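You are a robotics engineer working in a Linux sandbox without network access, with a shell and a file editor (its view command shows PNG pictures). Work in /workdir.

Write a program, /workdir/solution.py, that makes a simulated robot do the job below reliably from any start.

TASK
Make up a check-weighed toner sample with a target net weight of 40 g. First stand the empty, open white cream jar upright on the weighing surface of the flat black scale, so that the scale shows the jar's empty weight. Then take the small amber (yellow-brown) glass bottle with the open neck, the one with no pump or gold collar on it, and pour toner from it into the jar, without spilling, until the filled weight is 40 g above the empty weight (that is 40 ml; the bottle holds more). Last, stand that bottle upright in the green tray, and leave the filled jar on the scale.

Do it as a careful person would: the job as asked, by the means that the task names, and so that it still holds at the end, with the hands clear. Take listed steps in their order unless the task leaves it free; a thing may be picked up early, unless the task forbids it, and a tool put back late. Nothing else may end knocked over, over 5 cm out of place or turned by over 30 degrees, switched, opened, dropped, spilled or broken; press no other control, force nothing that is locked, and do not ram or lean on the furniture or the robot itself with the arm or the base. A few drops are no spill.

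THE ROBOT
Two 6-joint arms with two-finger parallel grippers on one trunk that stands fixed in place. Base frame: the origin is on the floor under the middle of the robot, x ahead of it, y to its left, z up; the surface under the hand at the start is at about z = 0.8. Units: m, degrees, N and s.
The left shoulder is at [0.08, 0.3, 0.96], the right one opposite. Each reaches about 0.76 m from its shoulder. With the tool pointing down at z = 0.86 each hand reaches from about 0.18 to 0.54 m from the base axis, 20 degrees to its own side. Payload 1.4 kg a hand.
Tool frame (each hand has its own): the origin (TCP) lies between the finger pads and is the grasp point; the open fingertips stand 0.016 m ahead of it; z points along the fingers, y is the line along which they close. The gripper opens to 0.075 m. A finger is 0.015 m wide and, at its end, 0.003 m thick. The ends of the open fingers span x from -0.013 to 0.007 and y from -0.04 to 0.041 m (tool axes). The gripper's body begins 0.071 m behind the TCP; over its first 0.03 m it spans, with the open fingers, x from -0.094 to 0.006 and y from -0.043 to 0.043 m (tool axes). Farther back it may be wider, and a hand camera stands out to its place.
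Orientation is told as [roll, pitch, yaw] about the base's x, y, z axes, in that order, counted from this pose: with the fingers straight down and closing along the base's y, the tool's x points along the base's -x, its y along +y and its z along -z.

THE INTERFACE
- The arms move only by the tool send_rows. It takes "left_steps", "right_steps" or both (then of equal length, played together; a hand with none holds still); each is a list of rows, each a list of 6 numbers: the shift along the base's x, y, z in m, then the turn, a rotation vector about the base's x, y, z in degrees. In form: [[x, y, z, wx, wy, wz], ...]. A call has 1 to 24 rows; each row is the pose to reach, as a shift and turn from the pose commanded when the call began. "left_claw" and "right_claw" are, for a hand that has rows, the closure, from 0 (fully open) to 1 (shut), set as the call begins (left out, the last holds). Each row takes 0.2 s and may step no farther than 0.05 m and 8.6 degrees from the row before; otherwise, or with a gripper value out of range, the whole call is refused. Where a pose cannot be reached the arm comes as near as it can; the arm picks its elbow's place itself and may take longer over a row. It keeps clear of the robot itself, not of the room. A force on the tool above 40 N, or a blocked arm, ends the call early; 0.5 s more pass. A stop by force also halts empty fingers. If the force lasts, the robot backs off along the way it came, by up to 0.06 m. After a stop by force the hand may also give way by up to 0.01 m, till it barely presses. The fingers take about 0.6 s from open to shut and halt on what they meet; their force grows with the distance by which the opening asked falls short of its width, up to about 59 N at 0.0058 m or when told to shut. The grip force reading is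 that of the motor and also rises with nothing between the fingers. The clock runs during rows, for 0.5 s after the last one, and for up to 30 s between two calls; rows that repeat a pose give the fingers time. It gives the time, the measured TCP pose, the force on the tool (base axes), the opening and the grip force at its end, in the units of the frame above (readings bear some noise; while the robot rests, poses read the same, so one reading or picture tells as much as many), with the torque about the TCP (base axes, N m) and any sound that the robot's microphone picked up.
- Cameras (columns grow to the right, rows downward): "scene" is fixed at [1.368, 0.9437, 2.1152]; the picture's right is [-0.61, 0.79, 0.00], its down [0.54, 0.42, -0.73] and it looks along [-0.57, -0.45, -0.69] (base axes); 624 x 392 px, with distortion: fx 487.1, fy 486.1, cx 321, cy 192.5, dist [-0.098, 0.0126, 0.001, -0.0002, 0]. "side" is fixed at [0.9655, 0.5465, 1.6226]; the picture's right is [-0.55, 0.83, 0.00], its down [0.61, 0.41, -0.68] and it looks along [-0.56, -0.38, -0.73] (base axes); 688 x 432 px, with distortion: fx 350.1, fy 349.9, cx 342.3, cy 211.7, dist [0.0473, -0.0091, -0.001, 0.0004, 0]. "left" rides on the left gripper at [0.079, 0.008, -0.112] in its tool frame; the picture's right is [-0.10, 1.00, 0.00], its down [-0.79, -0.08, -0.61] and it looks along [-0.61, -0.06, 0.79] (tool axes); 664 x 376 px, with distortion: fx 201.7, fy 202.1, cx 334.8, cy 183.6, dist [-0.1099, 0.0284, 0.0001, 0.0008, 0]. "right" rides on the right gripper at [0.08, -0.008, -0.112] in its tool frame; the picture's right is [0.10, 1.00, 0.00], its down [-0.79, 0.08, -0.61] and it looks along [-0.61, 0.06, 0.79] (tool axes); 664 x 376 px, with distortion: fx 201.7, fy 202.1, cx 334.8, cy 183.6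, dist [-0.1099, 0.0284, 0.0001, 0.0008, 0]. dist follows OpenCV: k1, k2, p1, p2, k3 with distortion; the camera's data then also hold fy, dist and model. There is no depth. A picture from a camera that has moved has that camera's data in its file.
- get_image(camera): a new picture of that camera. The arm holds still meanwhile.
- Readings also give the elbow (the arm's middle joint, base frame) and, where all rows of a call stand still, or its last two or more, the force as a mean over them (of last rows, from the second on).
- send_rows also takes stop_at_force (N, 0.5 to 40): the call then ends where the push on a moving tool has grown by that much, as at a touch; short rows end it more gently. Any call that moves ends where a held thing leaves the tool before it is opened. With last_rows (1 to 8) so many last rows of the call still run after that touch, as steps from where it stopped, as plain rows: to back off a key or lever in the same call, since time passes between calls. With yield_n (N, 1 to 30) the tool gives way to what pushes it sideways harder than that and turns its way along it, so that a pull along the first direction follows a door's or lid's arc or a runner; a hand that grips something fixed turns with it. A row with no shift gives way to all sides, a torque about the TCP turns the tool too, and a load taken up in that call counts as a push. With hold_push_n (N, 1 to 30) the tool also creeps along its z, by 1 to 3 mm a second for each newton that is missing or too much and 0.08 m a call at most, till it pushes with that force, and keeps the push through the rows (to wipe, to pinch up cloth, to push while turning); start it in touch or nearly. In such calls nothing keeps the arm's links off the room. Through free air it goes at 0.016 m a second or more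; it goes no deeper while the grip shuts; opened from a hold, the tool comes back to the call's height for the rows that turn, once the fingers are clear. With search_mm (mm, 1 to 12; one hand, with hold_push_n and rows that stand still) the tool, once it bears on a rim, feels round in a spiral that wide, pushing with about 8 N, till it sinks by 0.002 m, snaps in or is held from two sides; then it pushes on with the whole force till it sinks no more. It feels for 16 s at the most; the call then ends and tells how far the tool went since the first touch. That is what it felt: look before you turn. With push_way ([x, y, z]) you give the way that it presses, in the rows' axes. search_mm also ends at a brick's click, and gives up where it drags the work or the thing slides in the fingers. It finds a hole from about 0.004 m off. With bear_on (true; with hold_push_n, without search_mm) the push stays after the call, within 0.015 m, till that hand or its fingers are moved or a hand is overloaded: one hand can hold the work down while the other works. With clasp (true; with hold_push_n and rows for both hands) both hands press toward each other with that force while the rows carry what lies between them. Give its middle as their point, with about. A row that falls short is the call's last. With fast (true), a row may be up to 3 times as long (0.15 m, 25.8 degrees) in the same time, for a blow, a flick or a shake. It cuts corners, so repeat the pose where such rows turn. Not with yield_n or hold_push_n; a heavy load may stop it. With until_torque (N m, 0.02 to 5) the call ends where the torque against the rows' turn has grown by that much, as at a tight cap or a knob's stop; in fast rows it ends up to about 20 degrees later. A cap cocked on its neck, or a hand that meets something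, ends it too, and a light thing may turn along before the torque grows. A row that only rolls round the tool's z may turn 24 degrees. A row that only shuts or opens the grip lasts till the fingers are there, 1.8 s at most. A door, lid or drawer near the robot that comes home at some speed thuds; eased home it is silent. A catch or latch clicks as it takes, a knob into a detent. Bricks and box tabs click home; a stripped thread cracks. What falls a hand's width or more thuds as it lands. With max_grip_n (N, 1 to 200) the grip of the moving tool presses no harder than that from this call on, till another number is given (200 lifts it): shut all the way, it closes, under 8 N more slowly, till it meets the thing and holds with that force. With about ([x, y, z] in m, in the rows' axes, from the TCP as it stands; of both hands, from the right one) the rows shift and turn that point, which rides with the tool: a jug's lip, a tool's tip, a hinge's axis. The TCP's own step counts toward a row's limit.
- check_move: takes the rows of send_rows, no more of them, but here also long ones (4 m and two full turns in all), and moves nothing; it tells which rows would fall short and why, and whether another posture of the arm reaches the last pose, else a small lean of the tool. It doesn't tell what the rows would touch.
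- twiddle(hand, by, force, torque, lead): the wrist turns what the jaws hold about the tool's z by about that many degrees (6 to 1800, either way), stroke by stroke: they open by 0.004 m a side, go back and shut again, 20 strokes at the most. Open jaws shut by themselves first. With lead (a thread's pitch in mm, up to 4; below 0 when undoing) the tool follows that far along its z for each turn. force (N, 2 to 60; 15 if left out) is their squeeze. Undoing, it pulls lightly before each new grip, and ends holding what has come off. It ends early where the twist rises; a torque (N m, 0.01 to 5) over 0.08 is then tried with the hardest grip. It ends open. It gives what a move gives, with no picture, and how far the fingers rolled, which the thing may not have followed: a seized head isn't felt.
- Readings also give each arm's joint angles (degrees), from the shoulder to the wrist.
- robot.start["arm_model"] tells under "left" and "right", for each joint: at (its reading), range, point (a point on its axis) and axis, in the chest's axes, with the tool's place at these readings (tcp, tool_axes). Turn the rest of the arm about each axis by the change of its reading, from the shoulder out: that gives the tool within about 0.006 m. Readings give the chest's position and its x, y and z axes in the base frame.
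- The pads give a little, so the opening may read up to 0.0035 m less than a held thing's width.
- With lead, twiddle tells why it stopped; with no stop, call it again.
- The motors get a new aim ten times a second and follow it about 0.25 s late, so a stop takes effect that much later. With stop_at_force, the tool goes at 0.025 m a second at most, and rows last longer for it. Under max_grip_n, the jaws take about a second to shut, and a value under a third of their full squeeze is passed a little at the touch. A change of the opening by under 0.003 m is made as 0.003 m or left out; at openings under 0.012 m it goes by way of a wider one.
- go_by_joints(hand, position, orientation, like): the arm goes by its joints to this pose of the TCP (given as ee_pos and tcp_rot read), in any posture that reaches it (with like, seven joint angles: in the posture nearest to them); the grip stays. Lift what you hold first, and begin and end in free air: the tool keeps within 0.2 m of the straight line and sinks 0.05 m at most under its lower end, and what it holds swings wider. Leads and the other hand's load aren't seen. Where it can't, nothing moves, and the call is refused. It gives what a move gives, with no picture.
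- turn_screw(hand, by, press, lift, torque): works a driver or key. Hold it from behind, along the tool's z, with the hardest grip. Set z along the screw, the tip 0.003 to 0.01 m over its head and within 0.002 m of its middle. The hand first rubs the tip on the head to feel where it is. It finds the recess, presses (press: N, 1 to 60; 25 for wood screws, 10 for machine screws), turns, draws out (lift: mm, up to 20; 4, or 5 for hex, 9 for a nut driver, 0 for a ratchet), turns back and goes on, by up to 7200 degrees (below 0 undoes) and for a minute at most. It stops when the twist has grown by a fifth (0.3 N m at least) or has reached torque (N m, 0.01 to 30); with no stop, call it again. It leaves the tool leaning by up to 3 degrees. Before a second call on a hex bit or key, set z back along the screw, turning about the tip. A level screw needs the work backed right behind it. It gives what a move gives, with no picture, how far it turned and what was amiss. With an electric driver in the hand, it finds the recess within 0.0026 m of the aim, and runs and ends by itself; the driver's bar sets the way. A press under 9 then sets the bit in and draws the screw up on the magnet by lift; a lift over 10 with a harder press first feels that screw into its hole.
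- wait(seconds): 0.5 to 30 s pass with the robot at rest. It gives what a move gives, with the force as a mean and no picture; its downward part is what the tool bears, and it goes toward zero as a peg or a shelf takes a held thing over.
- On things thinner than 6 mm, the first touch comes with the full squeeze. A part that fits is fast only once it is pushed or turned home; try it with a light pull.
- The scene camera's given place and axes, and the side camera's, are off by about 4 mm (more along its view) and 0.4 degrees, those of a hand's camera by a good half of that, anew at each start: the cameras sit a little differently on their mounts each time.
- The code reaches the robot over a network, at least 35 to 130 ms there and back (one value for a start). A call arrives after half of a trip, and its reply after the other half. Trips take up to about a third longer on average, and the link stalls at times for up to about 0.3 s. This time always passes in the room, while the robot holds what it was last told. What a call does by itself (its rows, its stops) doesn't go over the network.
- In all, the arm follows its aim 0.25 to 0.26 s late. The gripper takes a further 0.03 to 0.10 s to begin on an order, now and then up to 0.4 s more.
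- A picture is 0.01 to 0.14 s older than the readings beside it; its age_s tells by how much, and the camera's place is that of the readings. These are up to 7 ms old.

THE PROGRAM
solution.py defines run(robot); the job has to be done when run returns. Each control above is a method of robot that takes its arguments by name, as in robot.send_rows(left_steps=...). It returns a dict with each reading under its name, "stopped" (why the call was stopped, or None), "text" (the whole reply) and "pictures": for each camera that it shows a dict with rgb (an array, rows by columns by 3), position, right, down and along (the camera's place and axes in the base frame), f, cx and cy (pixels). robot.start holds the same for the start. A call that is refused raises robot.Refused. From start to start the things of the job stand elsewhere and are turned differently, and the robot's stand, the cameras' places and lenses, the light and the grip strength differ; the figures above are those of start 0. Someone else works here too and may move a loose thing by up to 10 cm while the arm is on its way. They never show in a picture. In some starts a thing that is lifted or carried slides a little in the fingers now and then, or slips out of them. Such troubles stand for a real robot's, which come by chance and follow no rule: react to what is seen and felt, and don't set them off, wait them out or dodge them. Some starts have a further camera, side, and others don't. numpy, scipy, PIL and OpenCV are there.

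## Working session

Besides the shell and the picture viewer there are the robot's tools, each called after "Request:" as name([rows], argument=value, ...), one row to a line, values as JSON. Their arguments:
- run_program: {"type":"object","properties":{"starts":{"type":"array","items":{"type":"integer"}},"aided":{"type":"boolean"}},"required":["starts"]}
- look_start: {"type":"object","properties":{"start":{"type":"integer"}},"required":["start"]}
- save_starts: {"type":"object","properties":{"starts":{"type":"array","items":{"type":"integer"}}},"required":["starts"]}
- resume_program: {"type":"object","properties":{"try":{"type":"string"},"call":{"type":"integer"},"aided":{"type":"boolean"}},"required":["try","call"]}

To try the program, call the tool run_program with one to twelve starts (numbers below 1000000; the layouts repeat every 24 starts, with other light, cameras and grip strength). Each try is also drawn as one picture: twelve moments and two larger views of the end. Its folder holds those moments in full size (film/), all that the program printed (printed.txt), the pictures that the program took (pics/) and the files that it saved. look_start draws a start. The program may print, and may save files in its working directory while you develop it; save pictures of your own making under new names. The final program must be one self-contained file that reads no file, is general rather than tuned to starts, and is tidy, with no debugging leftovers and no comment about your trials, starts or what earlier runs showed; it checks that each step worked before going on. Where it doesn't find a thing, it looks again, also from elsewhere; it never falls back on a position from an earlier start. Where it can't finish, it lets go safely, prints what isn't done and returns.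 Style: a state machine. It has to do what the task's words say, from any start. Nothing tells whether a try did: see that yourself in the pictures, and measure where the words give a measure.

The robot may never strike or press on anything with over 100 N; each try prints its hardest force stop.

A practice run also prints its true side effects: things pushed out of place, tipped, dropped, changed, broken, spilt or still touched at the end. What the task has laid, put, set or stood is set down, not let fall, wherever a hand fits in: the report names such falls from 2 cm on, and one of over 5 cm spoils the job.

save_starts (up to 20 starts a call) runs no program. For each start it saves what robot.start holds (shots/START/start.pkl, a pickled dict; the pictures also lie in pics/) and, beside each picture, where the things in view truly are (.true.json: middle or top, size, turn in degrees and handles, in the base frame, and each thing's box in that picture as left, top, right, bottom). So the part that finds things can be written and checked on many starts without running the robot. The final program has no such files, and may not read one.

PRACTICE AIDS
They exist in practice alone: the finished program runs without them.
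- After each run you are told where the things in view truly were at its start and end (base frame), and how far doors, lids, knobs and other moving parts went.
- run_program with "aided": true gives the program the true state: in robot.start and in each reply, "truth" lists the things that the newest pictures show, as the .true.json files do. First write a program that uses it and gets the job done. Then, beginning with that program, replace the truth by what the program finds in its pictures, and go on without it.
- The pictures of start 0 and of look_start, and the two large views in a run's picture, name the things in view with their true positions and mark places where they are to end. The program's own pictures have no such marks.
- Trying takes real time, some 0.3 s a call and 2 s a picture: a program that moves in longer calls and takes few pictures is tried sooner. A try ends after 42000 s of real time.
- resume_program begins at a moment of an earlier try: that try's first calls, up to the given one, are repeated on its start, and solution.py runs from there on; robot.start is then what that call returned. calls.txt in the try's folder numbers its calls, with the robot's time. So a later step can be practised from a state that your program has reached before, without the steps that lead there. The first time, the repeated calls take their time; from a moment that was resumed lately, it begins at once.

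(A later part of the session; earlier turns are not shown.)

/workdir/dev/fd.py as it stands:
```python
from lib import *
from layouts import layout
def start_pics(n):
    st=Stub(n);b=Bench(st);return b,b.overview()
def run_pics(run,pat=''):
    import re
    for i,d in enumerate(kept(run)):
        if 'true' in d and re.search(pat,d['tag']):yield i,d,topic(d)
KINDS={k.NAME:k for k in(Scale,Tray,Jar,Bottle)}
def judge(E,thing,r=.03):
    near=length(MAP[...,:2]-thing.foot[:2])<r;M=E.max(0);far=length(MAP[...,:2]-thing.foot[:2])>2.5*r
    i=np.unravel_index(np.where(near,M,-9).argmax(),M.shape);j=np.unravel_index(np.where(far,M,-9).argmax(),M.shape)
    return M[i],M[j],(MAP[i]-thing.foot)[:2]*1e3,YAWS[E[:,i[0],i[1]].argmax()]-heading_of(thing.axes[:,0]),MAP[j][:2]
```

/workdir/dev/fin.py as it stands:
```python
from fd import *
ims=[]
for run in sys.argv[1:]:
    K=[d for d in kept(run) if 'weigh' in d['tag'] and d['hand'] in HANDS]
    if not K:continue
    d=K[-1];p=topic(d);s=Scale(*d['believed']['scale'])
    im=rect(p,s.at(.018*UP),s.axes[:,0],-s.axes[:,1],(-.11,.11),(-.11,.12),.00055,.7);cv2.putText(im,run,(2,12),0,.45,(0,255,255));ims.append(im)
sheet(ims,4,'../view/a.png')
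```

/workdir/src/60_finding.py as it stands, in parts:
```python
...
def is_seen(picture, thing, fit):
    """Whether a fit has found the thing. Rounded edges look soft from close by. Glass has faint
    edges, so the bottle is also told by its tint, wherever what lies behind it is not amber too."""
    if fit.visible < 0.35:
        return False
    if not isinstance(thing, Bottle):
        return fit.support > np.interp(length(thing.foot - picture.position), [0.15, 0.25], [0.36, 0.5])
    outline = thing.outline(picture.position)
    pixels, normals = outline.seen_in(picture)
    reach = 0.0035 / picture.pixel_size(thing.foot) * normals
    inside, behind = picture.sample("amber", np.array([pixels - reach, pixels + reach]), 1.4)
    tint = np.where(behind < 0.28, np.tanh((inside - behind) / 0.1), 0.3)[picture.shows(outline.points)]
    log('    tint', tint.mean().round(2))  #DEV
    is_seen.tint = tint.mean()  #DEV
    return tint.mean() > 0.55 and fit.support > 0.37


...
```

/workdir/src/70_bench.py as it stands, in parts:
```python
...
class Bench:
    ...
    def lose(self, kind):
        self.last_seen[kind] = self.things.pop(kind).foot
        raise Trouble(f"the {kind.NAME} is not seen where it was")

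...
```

```bash
cd /workdir/dev; cp -r ../src /tmp/src_024; for s in 122 126 134 142; do echo == $s; ./lg 024_start$s 'STATE pick_bottle' 400 | grep -E 'STATE pick|TROUBLE|track err|off centre|refit b|tint|FOUND' | sed -E 's/  */ /g; s/refit bottle ([0-9.]*) .*/\1/; s/ tint /\//; s/track err ([0-9]*).*/#\1/; s/the bottle//; s/ where it was//' | paste -sd' ' | sed 's/STATE/\n/g'; done; ./lg 024_start133 'STATE pour' 300 | grep -v -E 'held err|slide|tint' | head -40; python fin.py $(cd ../runs; ls -d 024*)
```

```text
== 122

 pick_bottle 183.4  0.46 /0.61  #46  0.67 /0.57  #47  0.62 /0.58  #48  0.68 /0.54 TROUBLE  is not seen  0.73 /0.79  0.57 /0.85  FOUND bottle 53 [0.4955 0.3019 0.8 ] 180 [-1. -2. -0.] 0 
 pick_bottle 217.9  0.54 /0.94  #54  0.68 /0.97  #55  0.63 /0.95  #56  0.54 /0.93  #57  0.51 /0.92  #58  off centre [-0.0012 0.0006 0.0015]  #68  0.54 /0.95  #101
== 126

 pick_bottle 205.6  0.49 /0.36 TROUBLE  is not seen  0.41 /0.82  0.49 /0.66  FOUND bottle 55 [0.4305 0.2635 0.8 ] -180 [-1. -2. -0.] 0 
 pick_bottle 229.5  0.57 /0.83  #56  0.62 /0.9  #57  0.56 /0.9  #58  0.54 /0.95  #59  0.49 /0.96  #60  off centre [-0. 0.0007 0.0008]  #70 
 pick_bottle 352.4  0.48 /0.79  #100  0.38 /0.86  #101  0.37 /0.89 TROUBLE  is not seen  0.59 /0.79  0.54 /0.85  FOUND bottle 106 [0.5397 0.0719 0.8 ] -180 [-2. -1. -0.] 0 
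 pick_bottle 390.4  0.56 /0.9  #107  0.59 /0.91  #108  0.56 /0.88  #109  0.56 /0.92  #110  0.52 /0.92  #111  off centre [ 0.0006 0.0002 -0.0012]  0.6 /0.84  #118
== 134

 pick_bottle 181.4  0.51 /0.53 TROUBLE  is not seen  0.49 /0.76  0.49 /0.85  FOUND bottle 50 [0.5779 0.3173 0.8 ] -180 [-1. -2. -0.] 0 
 pick_bottle 200.3  0.62 /0.95  #51  0.54 /0.92  #52  0.67 /0.92  #53  0.63 /0.91  #54  0.62 /0.93  #55  off centre [ 0.0011 -0.0004 -0.0006]  #65  0.51 /0.96  #89
== 142

 pick_bottle 206.8  0.56 /0.86  #52  0.57 /0.88  #53  0.48 /0.84  #54  0.44 /0.96  #55  off centre [ 0.0028 -0.0005 0.0017] TROUBLE  slipped out of the right hand  0.44 /0.9  0.4 /0.86  FOUND bottle 59 [0.3475 0.2826 0.8 ] -180 [-3. -8. 1.] 0 
 pick_bottle 248.9  0.49 /0.87  #60  0.46 /0.89  #61  0.46 /0.94  #62  0.4 /0.96  #63  0.43 /0.97  #64  off centre [-0.0001 0.0018 0.0025] TROUBLE  slipped out of the right hand  0.52 /0.91  0.51 /0.88  FOUND bottle 68 [0.3475 0.2758 0.8 ] 180 [-5. -8. 1.] 0 
 pick_bottle 294.1  0.49 /0.86  #69  0.44 /0.91  #70  0.37 /0.92 TROUBLE  is not seen  0.51 /0.91  0.48 /0.88  FOUND bottle 75 [0.3472 0.2742 0.8 ] -180 [-4. -6. 1.] 0 
 pick_bottle 330.9  0.57 /0.93  #76  0.4 /0.94  #77  0.41 /0.95  #78  0.33 /0.94 TROUBLE  is not seen  0.52 /0.91  0.48 /0.88  FOUND bottle 83 [0.3476 0.2757 0.8 ] 180 [-5. -8. 1.] 0 
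 pick_bottle 371.1  0.46 /0.93  #84  0.33 /0.94 TROUBLE  is not seen  0.52 /0.91  0.46 /0.87  FOUND bottle 89 [0.3476 0.2742 0.8 ] -180 [-5. -6. 1.] 0 
 pick_bottle 402.6  0.37 /0.74 TROUBLE  is not seen  0.48 /0.91  0.43 /0.88  0.44 /0.9  FOUND bottle 95 [0.344 0.268 0.8 ] 180 [-1. -0. 1.] 0 
 pick_bottle 442.6  0.62 /0.93  #96  0.52 /0.76  #97  0.43 /0.79  #98  0.49 /0.77  #99  0.35 /0.82 TROUBLE  is not seen  0.46 /0.9  0.51 /0.88  FOUND bottle 104 [0.347 0.2765 0.8 ] 180 [-4. -9. 1.] 0 
 pick_bottle 492.0  0.59 /0.88  #105  0.49 /0.92  #106  0.52 /0.91  #107  0.44 /0.95  #108  0.43 /0.91  #109  off centre [ 0.0003 -0.0007 0.0009]  #119  0.51 /0.87  #161
STATE pour 272.2
  plan pour [296.   0.  10.   0.] right 0.04 (14, 7, 85) [44. 48. 51. 68. 91. 99.]
  plan beside right 1.33 (12, 28, 84) [ 66.  57.  49.  62. 146.  76.]
  carry [0.335 0.266 0.861] [0.365 0.189 0.857] [0.393 0.117 0.853] 0.861 0
  carry [0.393 0.117 0.853] [0.395 0.114 0.871] [0.403 0.109 0.894] 0.894 58
  confirm scale [1. 1. 0.] 0.87 0.87
  route lacks 0.012362685385184216
  lacks H 0.19 0.69 0.92
  refit jar 0.88 0.88 [ 0.7 -4.4  0.   2.8  0.4]
    track err 68 [-2.   2.4 -2.8]
  POUR 71.0 69.6 0.0 306.2 [ 6. -0. 38.]
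  POUR 91.0 89.3 30.3 313.9 [-5.  2. 19.]
  POUR 94.0 92.5 33.0 319.7 [-6.  2. 20.]
  POUR 96.8 95.2 39.7 326.9 [-5.  1. 18.]
TROUBLE the left arm found no clear route
STATE recover 333.7
  route lacks 0.013982873198523697
STATE place_bottle 344.2
  plan put right 0.38 (10, 12, 15) [30. 56. 63. -6. 81. -9.]
  carry [0.403 0.109 0.894] [0.491 0.086 0.912] [0.656 0.053 0.859] 0.915 58
  confirm tray [-19.  -8.   0.] 0.75 0.74
  refit bottle 0.44 1.0 [ 3.1 -0.8  0.   1.7 -0.2]
    track err 96 [ 0.2 -3.8 -1.7]
STATE check_result 370.1
END real 2169 cpu 32 pics 102
```

View /workdir/view/a.png

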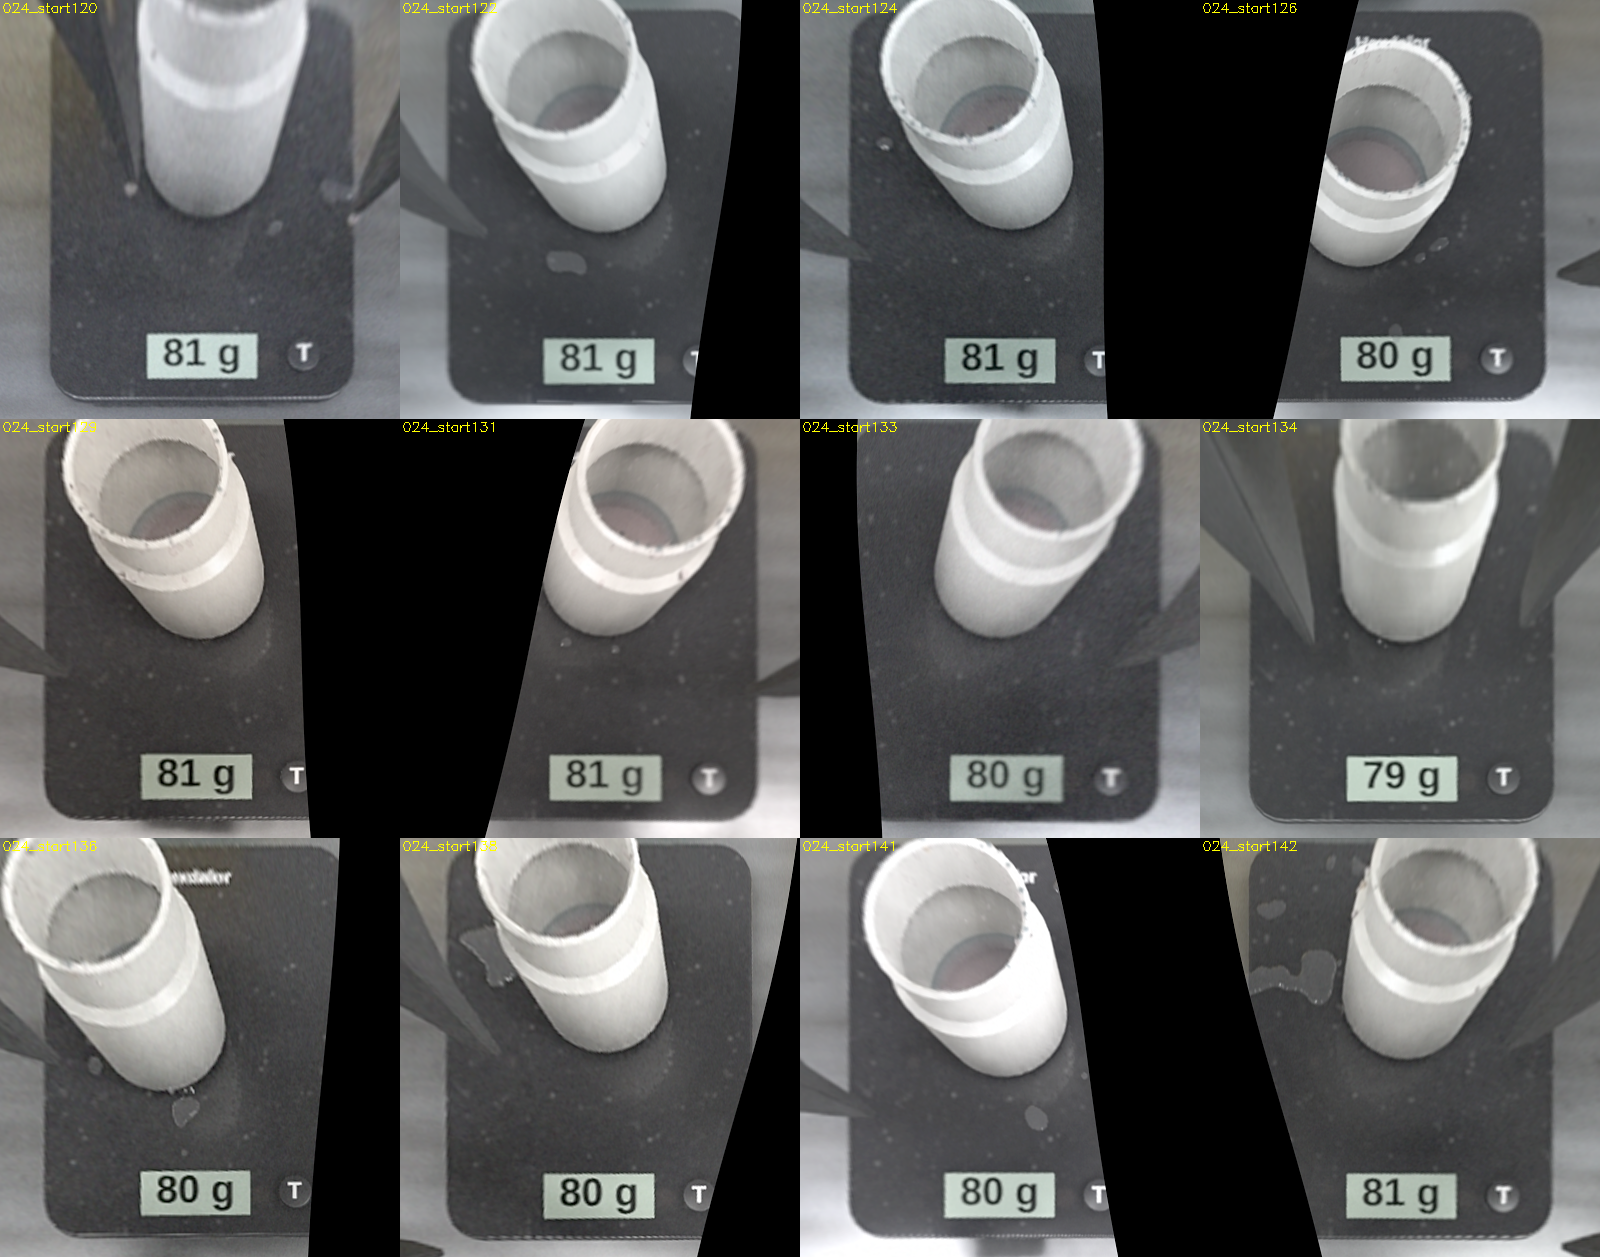

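```bash
cd /workdir && ls && wc -l src/* && cat src/60_finding.py
```

```text
dev
pics
runs
shots
solution.py
src
start0
view
  155 src/10_geometry.py
  199 src/20_camera.py
  225 src/30_things.py
   68 src/35_display.py
  267 src/40_arm.py
  233 src/50_planning.py
  166 src/60_finding.py
  292 src/70_bench.py
  328 src/80_job.py
 1933 total
# ----------------------------------------------------------------------------
# Finding things in pictures
# ----------------------------------------------------------------------------

YAWS = np.arange(-180.0, 0.0, 5.0)
KERNEL = CELL * np.stack([*np.mgrid[-40:41, -40:41], np.zeros((81, 81))], -1)


def is_seen(picture, thing, fit):
    """Whether a fit has found the thing. Rounded edges look soft from close by. Glass has faint
    edges, so the bottle is also told by its tint, wherever what lies behind it is not amber too."""
    if fit.visible < 0.35:
        return False
    if not isinstance(thing, Bottle):
        return fit.support > np.interp(length(thing.foot - picture.position), [0.15, 0.25], [0.36, 0.5])
    outline = thing.outline(picture.position)
    pixels, normals = outline.seen_in(picture)
    reach = 0.0035 / picture.pixel_size(thing.foot) * normals
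    inside, behind = picture.sample("amber", np.array([pixels - reach, pixels + reach]), 1.4)
    tint = np.where(behind < 0.28, np.tanh((inside - behind) / 0.1), 0.3)[picture.shows(outline.points)]
    log('    tint', tint.mean().round(2))  #DEV
    is_seen.tint = tint.mean()  #DEV
    return tint.mean() > 0.55 and fit.support > 0.37


def refit(picture, thing):
    """Where a standing thing appears to be in a picture, or None.
    Its edges may all show about half a pixel inside or outside the true outline."""
    def model(values):
        outline = thing.slid(*values[:4]).outline(picture.position, thing)
        outline.points += values[4] * outline.outward
        return picture, outline

    sigma = [0.007, 0.007, 1.5, 0.002, 0.5 * picture.pixel_size(thing.foot)]
    fit = fit_outline(model, sigma, thing.PLANES, softness=1.3)
    log('  refit', thing.NAME, round(fit.support, 2), round(fit.visible, 2), (fit.values * [1e3, 1e3, 1, 1e3, 1e3]).round(1))  #DEV
    found = thing.slid(*fit.values[:4])
    return found if is_seen(picture, found, fit) else None


def slide_of(picture, vessel):
    """How far a held vessel appears to have slid between the fingers, in its own axes."""
    slides = np.stack(combinations(np.linspace(-0.02, 0.014, 18), np.linspace(-0.0012, 0.0012, 5),
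                                   np.linspace(-0.03, 0.012, 43)), 1)
    outline = vessel.outline(picture.position)
    pixels = picture.project(outline.points + apply(vessel.axes, slides)[:, None])
    steps = edge_steps(picture, "light", pixels, outline.seen_in(picture)[1], 0.7)
    score = np.tanh(outline.signed(steps) / 0.09).sum(1) - length(slides * [700.0, 0.0, 200.0])
    return slides[score.argmax()] * [1.0, 0.0, 1.0]


def laid_flat(picture, name, points):
    """One of a picture's planes laid over the map, and where the picture shows the map."""
    return picture.sample(name, picture.project(points), 1.0), picture.shows(points).astype(np.float32)


def correlate(plane, kernel):
    return cv2.filter2D(plane, -1, kernel.astype(np.float32), borderType=cv2.BORDER_CONSTANT)


def scale_evidence(picture, ground):
    """The edges of a dark slab of the scale's size, with a light window toward the robot."""
    light, shown = laid_flat(picture, "light", ground + 0.8 * Scale.HEIGHT * UP)
    slope = np.array(np.gradient(cv2.GaussianBlur(light, (0, 0), 1.0)))
    planes = [*(shown * slope / (np.hypot(*slope) + 0.012)), shown]
    layers = []
    for yaw in YAWS:
        edges, kernel = Scale(np.zeros(3), turn(2, yaw)).outline(UP), np.zeros(KERNEL.shape)
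        x, y, _ = np.round(edges.points / CELL).astype(int).T + len(KERNEL) // 2
        np.add.at(kernel, (x, y), (edges.polarity[:, None] * edges.outward - 0.4 * UP) / len(x))
        layers.append(sum(correlate(plane, kernel[..., i]) for i, plane in enumerate(planes)))
    return np.array(layers)


def tray_evidence(picture, ground):
    """A green patch of the tray's size."""
    green, shown = laid_flat(picture, "green", ground + Tray.HEIGHT / 2 * UP)
    plane = shown * (np.clip(green / 0.08 - 0.7, 0.0, 1.0) - 0.5)
    layers = []
    for yaw in YAWS:
        outside = block_distance(KERNEL @ turn(2, yaw), Tray.SIZE, 0.016, 1.0)
        kernel = np.clip(0.5 - outside / 0.06, 0.0, 1.0)
        layers.append(correlate(plane, kernel / kernel.sum()))
    return np.array(layers)


def jar_evidence(picture, ground):
    """A light, colourless rim round a darker mouth."""
    top, ways, ridge, green = ground + Jar.HEIGHT * UP, toward(np.arange(0, 360, 20)), 0.0, 0.0
    for way in ways:
        pixels = np.array([picture.project(top + radius * way) for radius in (0.021, 0.0285, 0.037)])
        mouth, rim, beyond = picture.sample("light", pixels, 1.0)
        ridge += np.tanh((rim - mouth) / 0.04) + 0.3 * np.tanh((rim - beyond) / 0.04)
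        ridge -= picture.sample("vivid", pixels[1], 1.0)
        green += picture.sample("green", pixels[1], 1.0)
    return [picture.shows(top) * np.maximum((ridge - 6 * np.maximum(green, 0.0)) / len(ways) - 0.6, -0.25)]


def bottle_evidence(picture, ground):
    """A body and neck that are more amber than what lies beside them, but not gold, red or green."""
    aside, score = unit(np.cross(UP, picture.position - ground)), 0.0
    for height, radius in ((0.012, 0.032), (0.03, 0.032), (0.05, 0.032), (0.075, 0.024)):
        pixels = picture.project(ground + height * UP + np.multiply.outer([0.0, -radius, radius], aside))
        amber, green = [picture.sample(name, pixels, 1.4) for name in ("amber", "green")]
        off_hue = np.abs(green[0] + 0.55 * amber[0] - 0.8 * np.maximum(green[1:].min(0), 0.0))
        score += np.tanh((amber[0] - np.maximum(amber[1:].max(0), 0.0)) / 0.2)
        score -= 3 * np.maximum(amber[0] - 0.6, 0.0) + 4 * np.maximum(off_hue - 0.08, 0.0)
    return [picture.shows(ground + 0.03 * UP) * np.maximum(score / 4 - 0.45, -0.25)]


EVIDENCE = {Scale: scale_evidence, Tray: tray_evidence, Jar: jar_evidence, Bottle: bottle_evidence}


class Search:
    """Sums up what pictures say for and against each place and yaw of a thing.
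    A place that no picture has shown stays near 0, and so comes up when nothing better is left."""

    def __init__(self, kind, ground, expected):
        self.kind, self.ground = kind, ground
        reach = length(np.abs(ground[..., :2]) - [0.06, 0.3])
        self.score = np.where(reach < 0.72 + np.max(kind.SIZE) / 2, -0.3 * length(ground - expected), -np.inf)[None]

    def add(self, picture):
        evidence = np.array(EVIDENCE[self.kind](picture, self.ground), np.float32)
        nearby = np.array([cv2.dilate(layer, np.ones((7, 7))) for layer in evidence])
        steepness = np.clip(unit(picture.position - self.ground)[..., 2] / 0.2 - 1.5, 0.0, 1.0)
        self.score = self.score + steepness * (evidence + nearby) / 2

    def best(self):
        layer, *cell = np.unravel_index(self.score.argmax(), self.score.shape)
        return self.kind(self.ground[tuple(cell)], turn(2, YAWS[layer]))

    def score_near(self, thing):
        return self.score[:, length(self.ground - thing.foot) < 0.02].max()

    def doubt(self, thing):
        self.score = self.score - 0.4 * np.exp(-(length(self.ground - thing.foot) / 0.06) ** 4)


def recognise(picture, guess, ground):
    """The thing, if a close picture shows it near the guess."""
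    kind = type(guess)
    evidence = np.array(EVIDENCE[kind](picture, ground)) * (length(ground - guess.foot) < 0.07)
    layer, *cell = np.unravel_index(evidence.argmax(), evidence.shape)
    log('  recognise', kind.NAME, round(float(evidence.max()), 2), ((ground[tuple(cell)] - guess.foot) * 1e3).round())  #DEV
    return kind(ground[tuple(cell)], turn(2, YAWS[layer])) if evidence.max() > 0.1 else None


def clutter_map(pictures, things):
    """Each cell's distance from the nearest place where something unknown may stand:
    one over which the pictures show neither the bare, grey bench nor a known thing."""
    probes, bare, shown = MAP + 0.03 * UP, 0.0, 0.0
    for picture in pictures:
        pixels, visible = picture.project(probes), picture.shows(probes)
        plain = (picture.sample("vivid", pixels, 1.0) < 0.2) & (picture.sample("light", pixels, 1.0) > 0.62)
        for point in np.linspace(probes, probes - 0.05 * unit(picture.position - probes), 4):
            for thing in things:
                plain |= thing.covers(point, 0.008) & (point[..., 2] < thing.foot[2] + thing.HEIGHT + 0.005)
        bare, shown = bare + (plain & visible), shown + visible
    cluttered = bare <= 0.3 * shown
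    for thing in things:
        cluttered &= ~thing.covers(MAP, 0.015)
    cluttered = cv2.morphologyEx(cluttered.astype(np.uint8), cv2.MORPH_OPEN, np.ones((3, 3)))
    return CELL * cv2.distanceTransform(1 - cluttered, cv2.DIST_L2, 5)
```

```bash
cd /workdir && cat src/80_job.py
```

```text
# ----------------------------------------------------------------------------
# The job, as a state machine
# ----------------------------------------------------------------------------

NET_WEIGHT, TOLERANCE = 40.0, 1.3
GRAMS_PER_DEGREE = 2.0
BRINK_TILT, LEVEL_TILT = 71.0, 91.0
SIGHTINGS = 6
TRIES = 10


class Job:
    """Each state does one step, checks it, and returns the next state. A step that has not
    worked raises Trouble, which leads to `recover` or, in the end, to `give_up`."""

    def __init__(self, robot):
        self.bench = Bench(robot)
        self.arms, self.things = self.bench.arms, self.bench.things
        self.set_down = set()
        self.empty_weight = None
        self.net_weight = 0.0
        self.poured = False

    def run(self):
        state, visits = self.clear_view, collections.Counter()
        while state:
            log('STATE', state.__name__, self.bench.reading['t'])  #DEV
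            visits[state] += 1
            if visits[state] > (3 * TRIES if state == self.recover else TRIES):
                state = self.give_up
            try:
                state = state()
            except (Trouble, self.bench.robot.Refused) as trouble:
                print(f"{state.__name__}: {trouble}")
                log('TROUBLE', trouble)  #DEV
                state = self.recover

    def stands_on(self, kind, base):
        """Whether a vessel has been set down on a base, not just fallen there, and is still on it."""
        known = kind in self.things and base in self.things
        return kind in self.set_down and known and self.things[base].carries(self.things[kind])

    def next_step(self):
        if any(arm.holds_badly for arm in self.arms):
            return self.put_aside
        if Scale not in self.things:
            return self.find_scale
        if any(len(arm.sightings) < SIGHTINGS for arm in self.arms):
            return self.calibrate
        if self.bench.missing:
            return self.find_things
        if self.bench.holder(Jar):
            return self.place_jar
        if not self.stands_on(Jar, Scale):
            return self.put_aside if self.bench.holder(Bottle) else self.pick_jar
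        if self.empty_weight is None:
            return self.weigh_empty
        if self.bench.holder(Bottle):
            return self.place_bottle if self.poured else self.pour
        if not (self.poured and self.stands_on(Bottle, Tray)):
            return self.pick_bottle
        return self.check_result

    # Getting to know the bench

    def clear_view(self):
        for arm in self.arms:
            arm.let_go()
            self.bench.park(arm)
        return self.find_scale

    def find_scale(self):
        self.bench.find(Scale)
        return self.next_step()

    def calibrate(self):
        """Each arm learns its own errors from unlike views of the scale."""
        scale = self.things[Scale]
        for arm in self.arms:
            def sameness(joints):
                return sum(np.exp(-(length(joints - seen[0]) / 60.0) ** 2) for seen in arm.sightings)

            self.bench.park(self.bench.other(arm))
            arm.forget()
            for _ in self.bench.views([arm], scale.foot, 0.25, 75.0, 2 * SIGHTINGS, sameness):
                arm.sight(self.bench.look(arm), scale)
                if len(arm.sightings) >= SIGHTINGS:
                    break
            if len(arm.sightings) < SIGHTINGS or arm.misfit > 40.0:
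                arm.forget()
                self.bench.lose(Scale)
        self.things[Scale] = scale.slid(*np.mean([arm.error[15:] for arm in self.arms], 0))
        for arm in self.arms:
            arm.anchor(self.things[Scale])
        self.bench.park(*self.arms)
        self.bench.align_fixed_cameras()
        return self.next_step()

    def find_things(self):
        for kind in self.bench.missing:
            self.bench.find(kind)
        self.bench.map_clutter()
        return self.next_step()

    # The jar

    def pick_jar(self):
        def cost(choice):
            arm, lean = choice
            room = self.bench.room(arm, Jar, [])
            put = plan_put(arm, room, ideal_grip(Jar, lean), *self.things[Scale].spots())
            return plan_pick(arm, room, self.things[Jar], lean).cost + min(put.cost, 8.0) + abs(lean - 30) / 80

        arm, lean = min(itertools.product(self.arms, (15.0, 30.0, 40.0, 50.0, 56.0)), key=cost)
        return self.pick(arm, Jar, lean)

    def place_jar(self):
        return self.place(Jar, Scale)

    def pick(self, arm, kind, lean):
        self.set_down.discard(kind)
        self.bench.pick(arm, kind, lean)
        return self.next_step()

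    def place(self, kind, base):
        arm = self.bench.holder(kind)
        self.bench.park(self.bench.other(arm))
        plan = plan_put(arm, self.bench.room(arm), arm.grip, *self.things[base].spots())
        if plan.cost == np.inf:
            return self.pass_on
        plan.needed_for('put')  #DEV
        self.bench.move(arm, plan.joints[0])
        self.bench.confirm(base)
        self.bench.put(arm, plan)
        self.set_down.add(kind)
        self.bench.track(kind, arm)
        return self.next_step()

    def weigh_jar(self):
        """Reads the display from close by, with both hands off the jar."""
        for reader in self.bench.views(self.arms, self.things[Scale].display.foot, 0.17, 70.0, 6):
            weight = self.bench.weigh([reader], 5)
            if weight is not None:
                return weight if weight > 5.0 else self.bench.lose(Jar)
        self.bench.lose(Scale)

    def weigh_empty(self):
        self.empty_weight = self.weigh_jar()
        print(f"The empty jar weighs {self.empty_weight:.0f} g.")
        return self.next_step()

    # The bottle

    def pick_bottle(self):
        bottle, jar, display = self.things[Bottle], self.things[Jar], self.things[Scale].display

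        def cost(choice):
            arm, lean = choice
            room, grip = self.bench.room(arm, Bottle, []), ideal_grip(Bottle, lean)
            pour = 0.0 if self.poured else plan_pour(arm, room, grip, jar, display, bottle.foot).cost
            put = plan_put(arm, room, grip, *self.things[Tray].spots()).cost
            return plan_pick(arm, room, bottle, lean).cost + min(pour, 12.0) + min(put, 4.0)

        arm, lean = min(itertools.product(self.arms, (56.0, 50.0, 44.0, 60.0)), key=cost)
        return self.pick(arm, Bottle, lean)

    def pour(self):
        arm, jar, scale = self.bench.holder(Bottle), self.things[Jar], self.things[Scale]
        helper = self.bench.other(arm)
        self.bench.park(helper)
        plan = plan_pour(arm, self.bench.room(arm), arm.grip, jar, scale.display, arm.held.foot)
        if plan.cost == np.inf:
            return self.pass_on
        plan.needed_for(f'pour {np.array(plan.way)}')  #DEV
        self.hold_beside_jar(arm, plan)
        self.bench.move(arm, plan.joints[0])
        self.bench.confirm(Scale)
        arm.sight(self.bench.look(arm), scale)
        with arm.trying(plan):
            self.watch(helper, plan)
            pouring = Pouring(arm, self.things[Jar], plan.way)
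            try:
                self.dose(pouring, [helper, arm])
            finally:
                if arm.grip:
                    pouring.end()
        self.note_weight(self.bench.weigh([helper, arm], 3))
        self.poured = self.net_weight > NET_WEIGHT - TOLERANCE
        if self.poured:
            self.bench.park(helper)
            self.hold_beside_jar(arm, plan)
        return self.next_step()

    def watch(self, helper, pour):
        """Brings the free hand to where it reads the display, and makes sure that the jar has not moved."""
        jar, display, pourer = self.things[Jar], self.things[Scale].display.foot, self.bench.room(helper).spheres

        def drawbacks(joints):
            position, R = helper.chain.pose(joints)
            camera = position + R @ helper.mount[0]
            coarseness = length(camera - display) / np.maximum(unit(camera - display)[:, 2], 0.1)
            unseen = [hidden(point, camera, pourer) | ~helper.would_show(point, position, R, None)
                      for point in jar.at(jar.SPHERES[::3, :3])]
            return 1.5 * np.mean(unseen, 0) + 4.0 * np.maximum(coarseness - 0.42, 0.0)

        for _ in self.bench.views([helper], display, 0.18, 70.0, 4, drawbacks, pour.joints):
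            log('  lacks H', round(length(helper.camera[0] - display), 2), round(unit(helper.camera[0] - display)[2], 2), *[round(p.shows(jar.outline(p.position).points).mean(), 2) for p in map(self.bench.look, (helper,))])  #DEV
            if self.bench.read([helper]) is not None:
                break
        if length(self.bench.track(Jar, helper, pour.arm) - jar.foot) < 0.008:
            self.things[Jar] = jar

    def hold_beside_jar(self, arm, pour):
        """The open bottle goes to the jar and from it upright, and is tilted only there."""
        plan = plan_beside(arm, self.bench.room(arm), self.things[Jar], pour.joints[0])
        if plan.cost < np.inf:
            plan.needed_for('beside')  #DEV
            self.bench.move(arm, plan.joints[0])
            self.bench.check_hold(arm)

    def note_weight(self, weight):
        if weight is None:
            raise Trouble("the display could not be read")
        if weight < self.empty_weight - 5.0:
            self.bench.lose(Jar)
        self.net_weight = weight - self.empty_weight

    def dose(self, pouring, readers):
        """Tilts further in steps that give no more than is still missing. Toner creeps back
        along a neck that is not yet level, so from the brink of pouring it gets there in one go."""
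        self.note_weight(self.bench.weigh(readers, 2))
        while self.net_weight < NET_WEIGHT - 0.6:
            if pouring.tilt >= (POUR_TILTS[-1] + 6.0 if self.net_weight > 2.0 else LEVEL_TILT):
                raise Trouble("no more toner comes")
            self.bench.check_hold(pouring.arm)
            step = (NET_WEIGHT - self.net_weight) / GRAMS_PER_DEGREE
            stop = BRINK_TILT if pouring.tilt < BRINK_TILT else LEVEL_TILT
            tilt = max(min(pouring.tilt + step, stop), pouring.tilt + np.clip(0.8 * step, 0.6, 3.0))
            likely = self.empty_weight + self.net_weight + (tilt - pouring.tilt) * GRAMS_PER_DEGREE
            pouring.tilt_to(tilt)
            weight = self.bench.weigh(readers, 2 if tilt <= BRINK_TILT else 3)
            while (weight is None or weight > likely + 8.0) and pouring.lift_off_rim():
                log('  TOUCH', weight)  #DEV
                weight = self.bench.weigh(readers, 3)
            self.note_weight(weight)
            log('  POUR', round(pouring.tilt, 1), round(float(pouring.arm.held.tilt), 1), round(self.net_weight, 1), self.bench.reading['t'], ((pouring.arm.held.at([.008, 0, .088]) - pouring.jar.foot - .056 * UP) @ turn(2, pouring.way[0]) * 1e3).round())  #DEV

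    def place_bottle(self):
        return self.place(Bottle, Tray)

    # Detours

    def pass_on(self):
        """Stands what is held near the bench's middle, to be taken anew by either hand."""
        self.bench.put_aside(self.bench.holder(Vessel), BENCH_MIDDLE)
        return self.next_step()

    def put_aside(self):
        """Stands what is held on the nearest free spot."""
        arm = self.bench.holder(Vessel)
        self.bench.put_aside(arm, arm.held.foot)
        return self.next_step()

    def recover(self):
        for arm in self.bench.free_arms:
            arm.let_go()
        for arm in self.arms:
            self.bench.rise_clear(arm)
        self.bench.park(*self.bench.free_arms)
        return self.next_step()

    # The end

    def check_result(self):
        self.net_weight = self.weigh_jar() - self.empty_weight
        self.poured = self.net_weight > NET_WEIGHT - 2 * TOLERANCE
        if not self.poured:
            return self.next_step()
        self.bench.park(*self.arms)
        verdict = "Done" if self.net_weight < NET_WEIGHT + 2 * TOLERANCE else "Not on target"
        print(f"{verdict}: the jar on the scale holds {self.net_weight:.0f} g, and the bottle stands in the tray.")

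    def give_up(self):
        for arm in self.arms * 3:
            with contextlib.suppress(Trouble, self.bench.robot.Refused):
                if arm.grip:
                    self.bench.put_aside(arm, self.bench.last_seen[type(arm.grip)])
                arm.let_go()
                self.bench.park(arm)
        steps = {"standing the jar on the scale": self.stands_on(Jar, Scale),
                 f"pouring {NET_WEIGHT:.0f} g (the jar holds {self.net_weight:.0f} g)": self.poured,
                 "standing the bottle in the tray": self.stands_on(Bottle, Tray)}
        print("Not done: " + ("; ".join(step for step, done in steps.items() if not done) or "the final check"))


class Pouring:
    """The bottle tilting about its lip, over the jar."""

    def __init__(self, arm, jar, way):
        self.arm, self.jar, self.way = arm, jar, way
        self.tilt, self.rise = POUR_TILTS[0], 0.0

    def postures(self, tilts, rise):
        joints, slack = self.arm.chain.solve(*pouring_pose(self.arm.grip, self.jar, self.way, tilts, rise))
        if slack[0] < 0.2:
            raise Trouble("the bottle cannot be tilted that far")
        return joints[slack >= 0.2]

    def tilt_to(self, tilt):
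        lead = self.arm.lead + self.arm.miss * [0.9, 0.9, 0.9, 0.0, 0.0, 0.0]
        pace = 1.1 if tilt - self.tilt > 14.0 else 0.4
        self.arm.follow(self.postures(np.linspace(self.tilt, tilt, 3)[1:], self.rise), pace, lead)
        self.tilt = tilt

    def lift_off_rim(self):
        """Raises the bottle a little, as it seems to rest on the jar; False once it is too high for that."""
        if self.rise > 0.01:
            return False
        self.rise += 0.004
        self.arm.follow(self.postures(np.array([self.tilt]), self.rise), 0.5)
        return True

    def end(self):
        self.arm.follow(self.postures(np.linspace(self.tilt, POUR_TILTS[0], 7), np.linspace(self.rise, 0.0, 7)), 0.8)


def run(robot):
    Job(robot).run()
```

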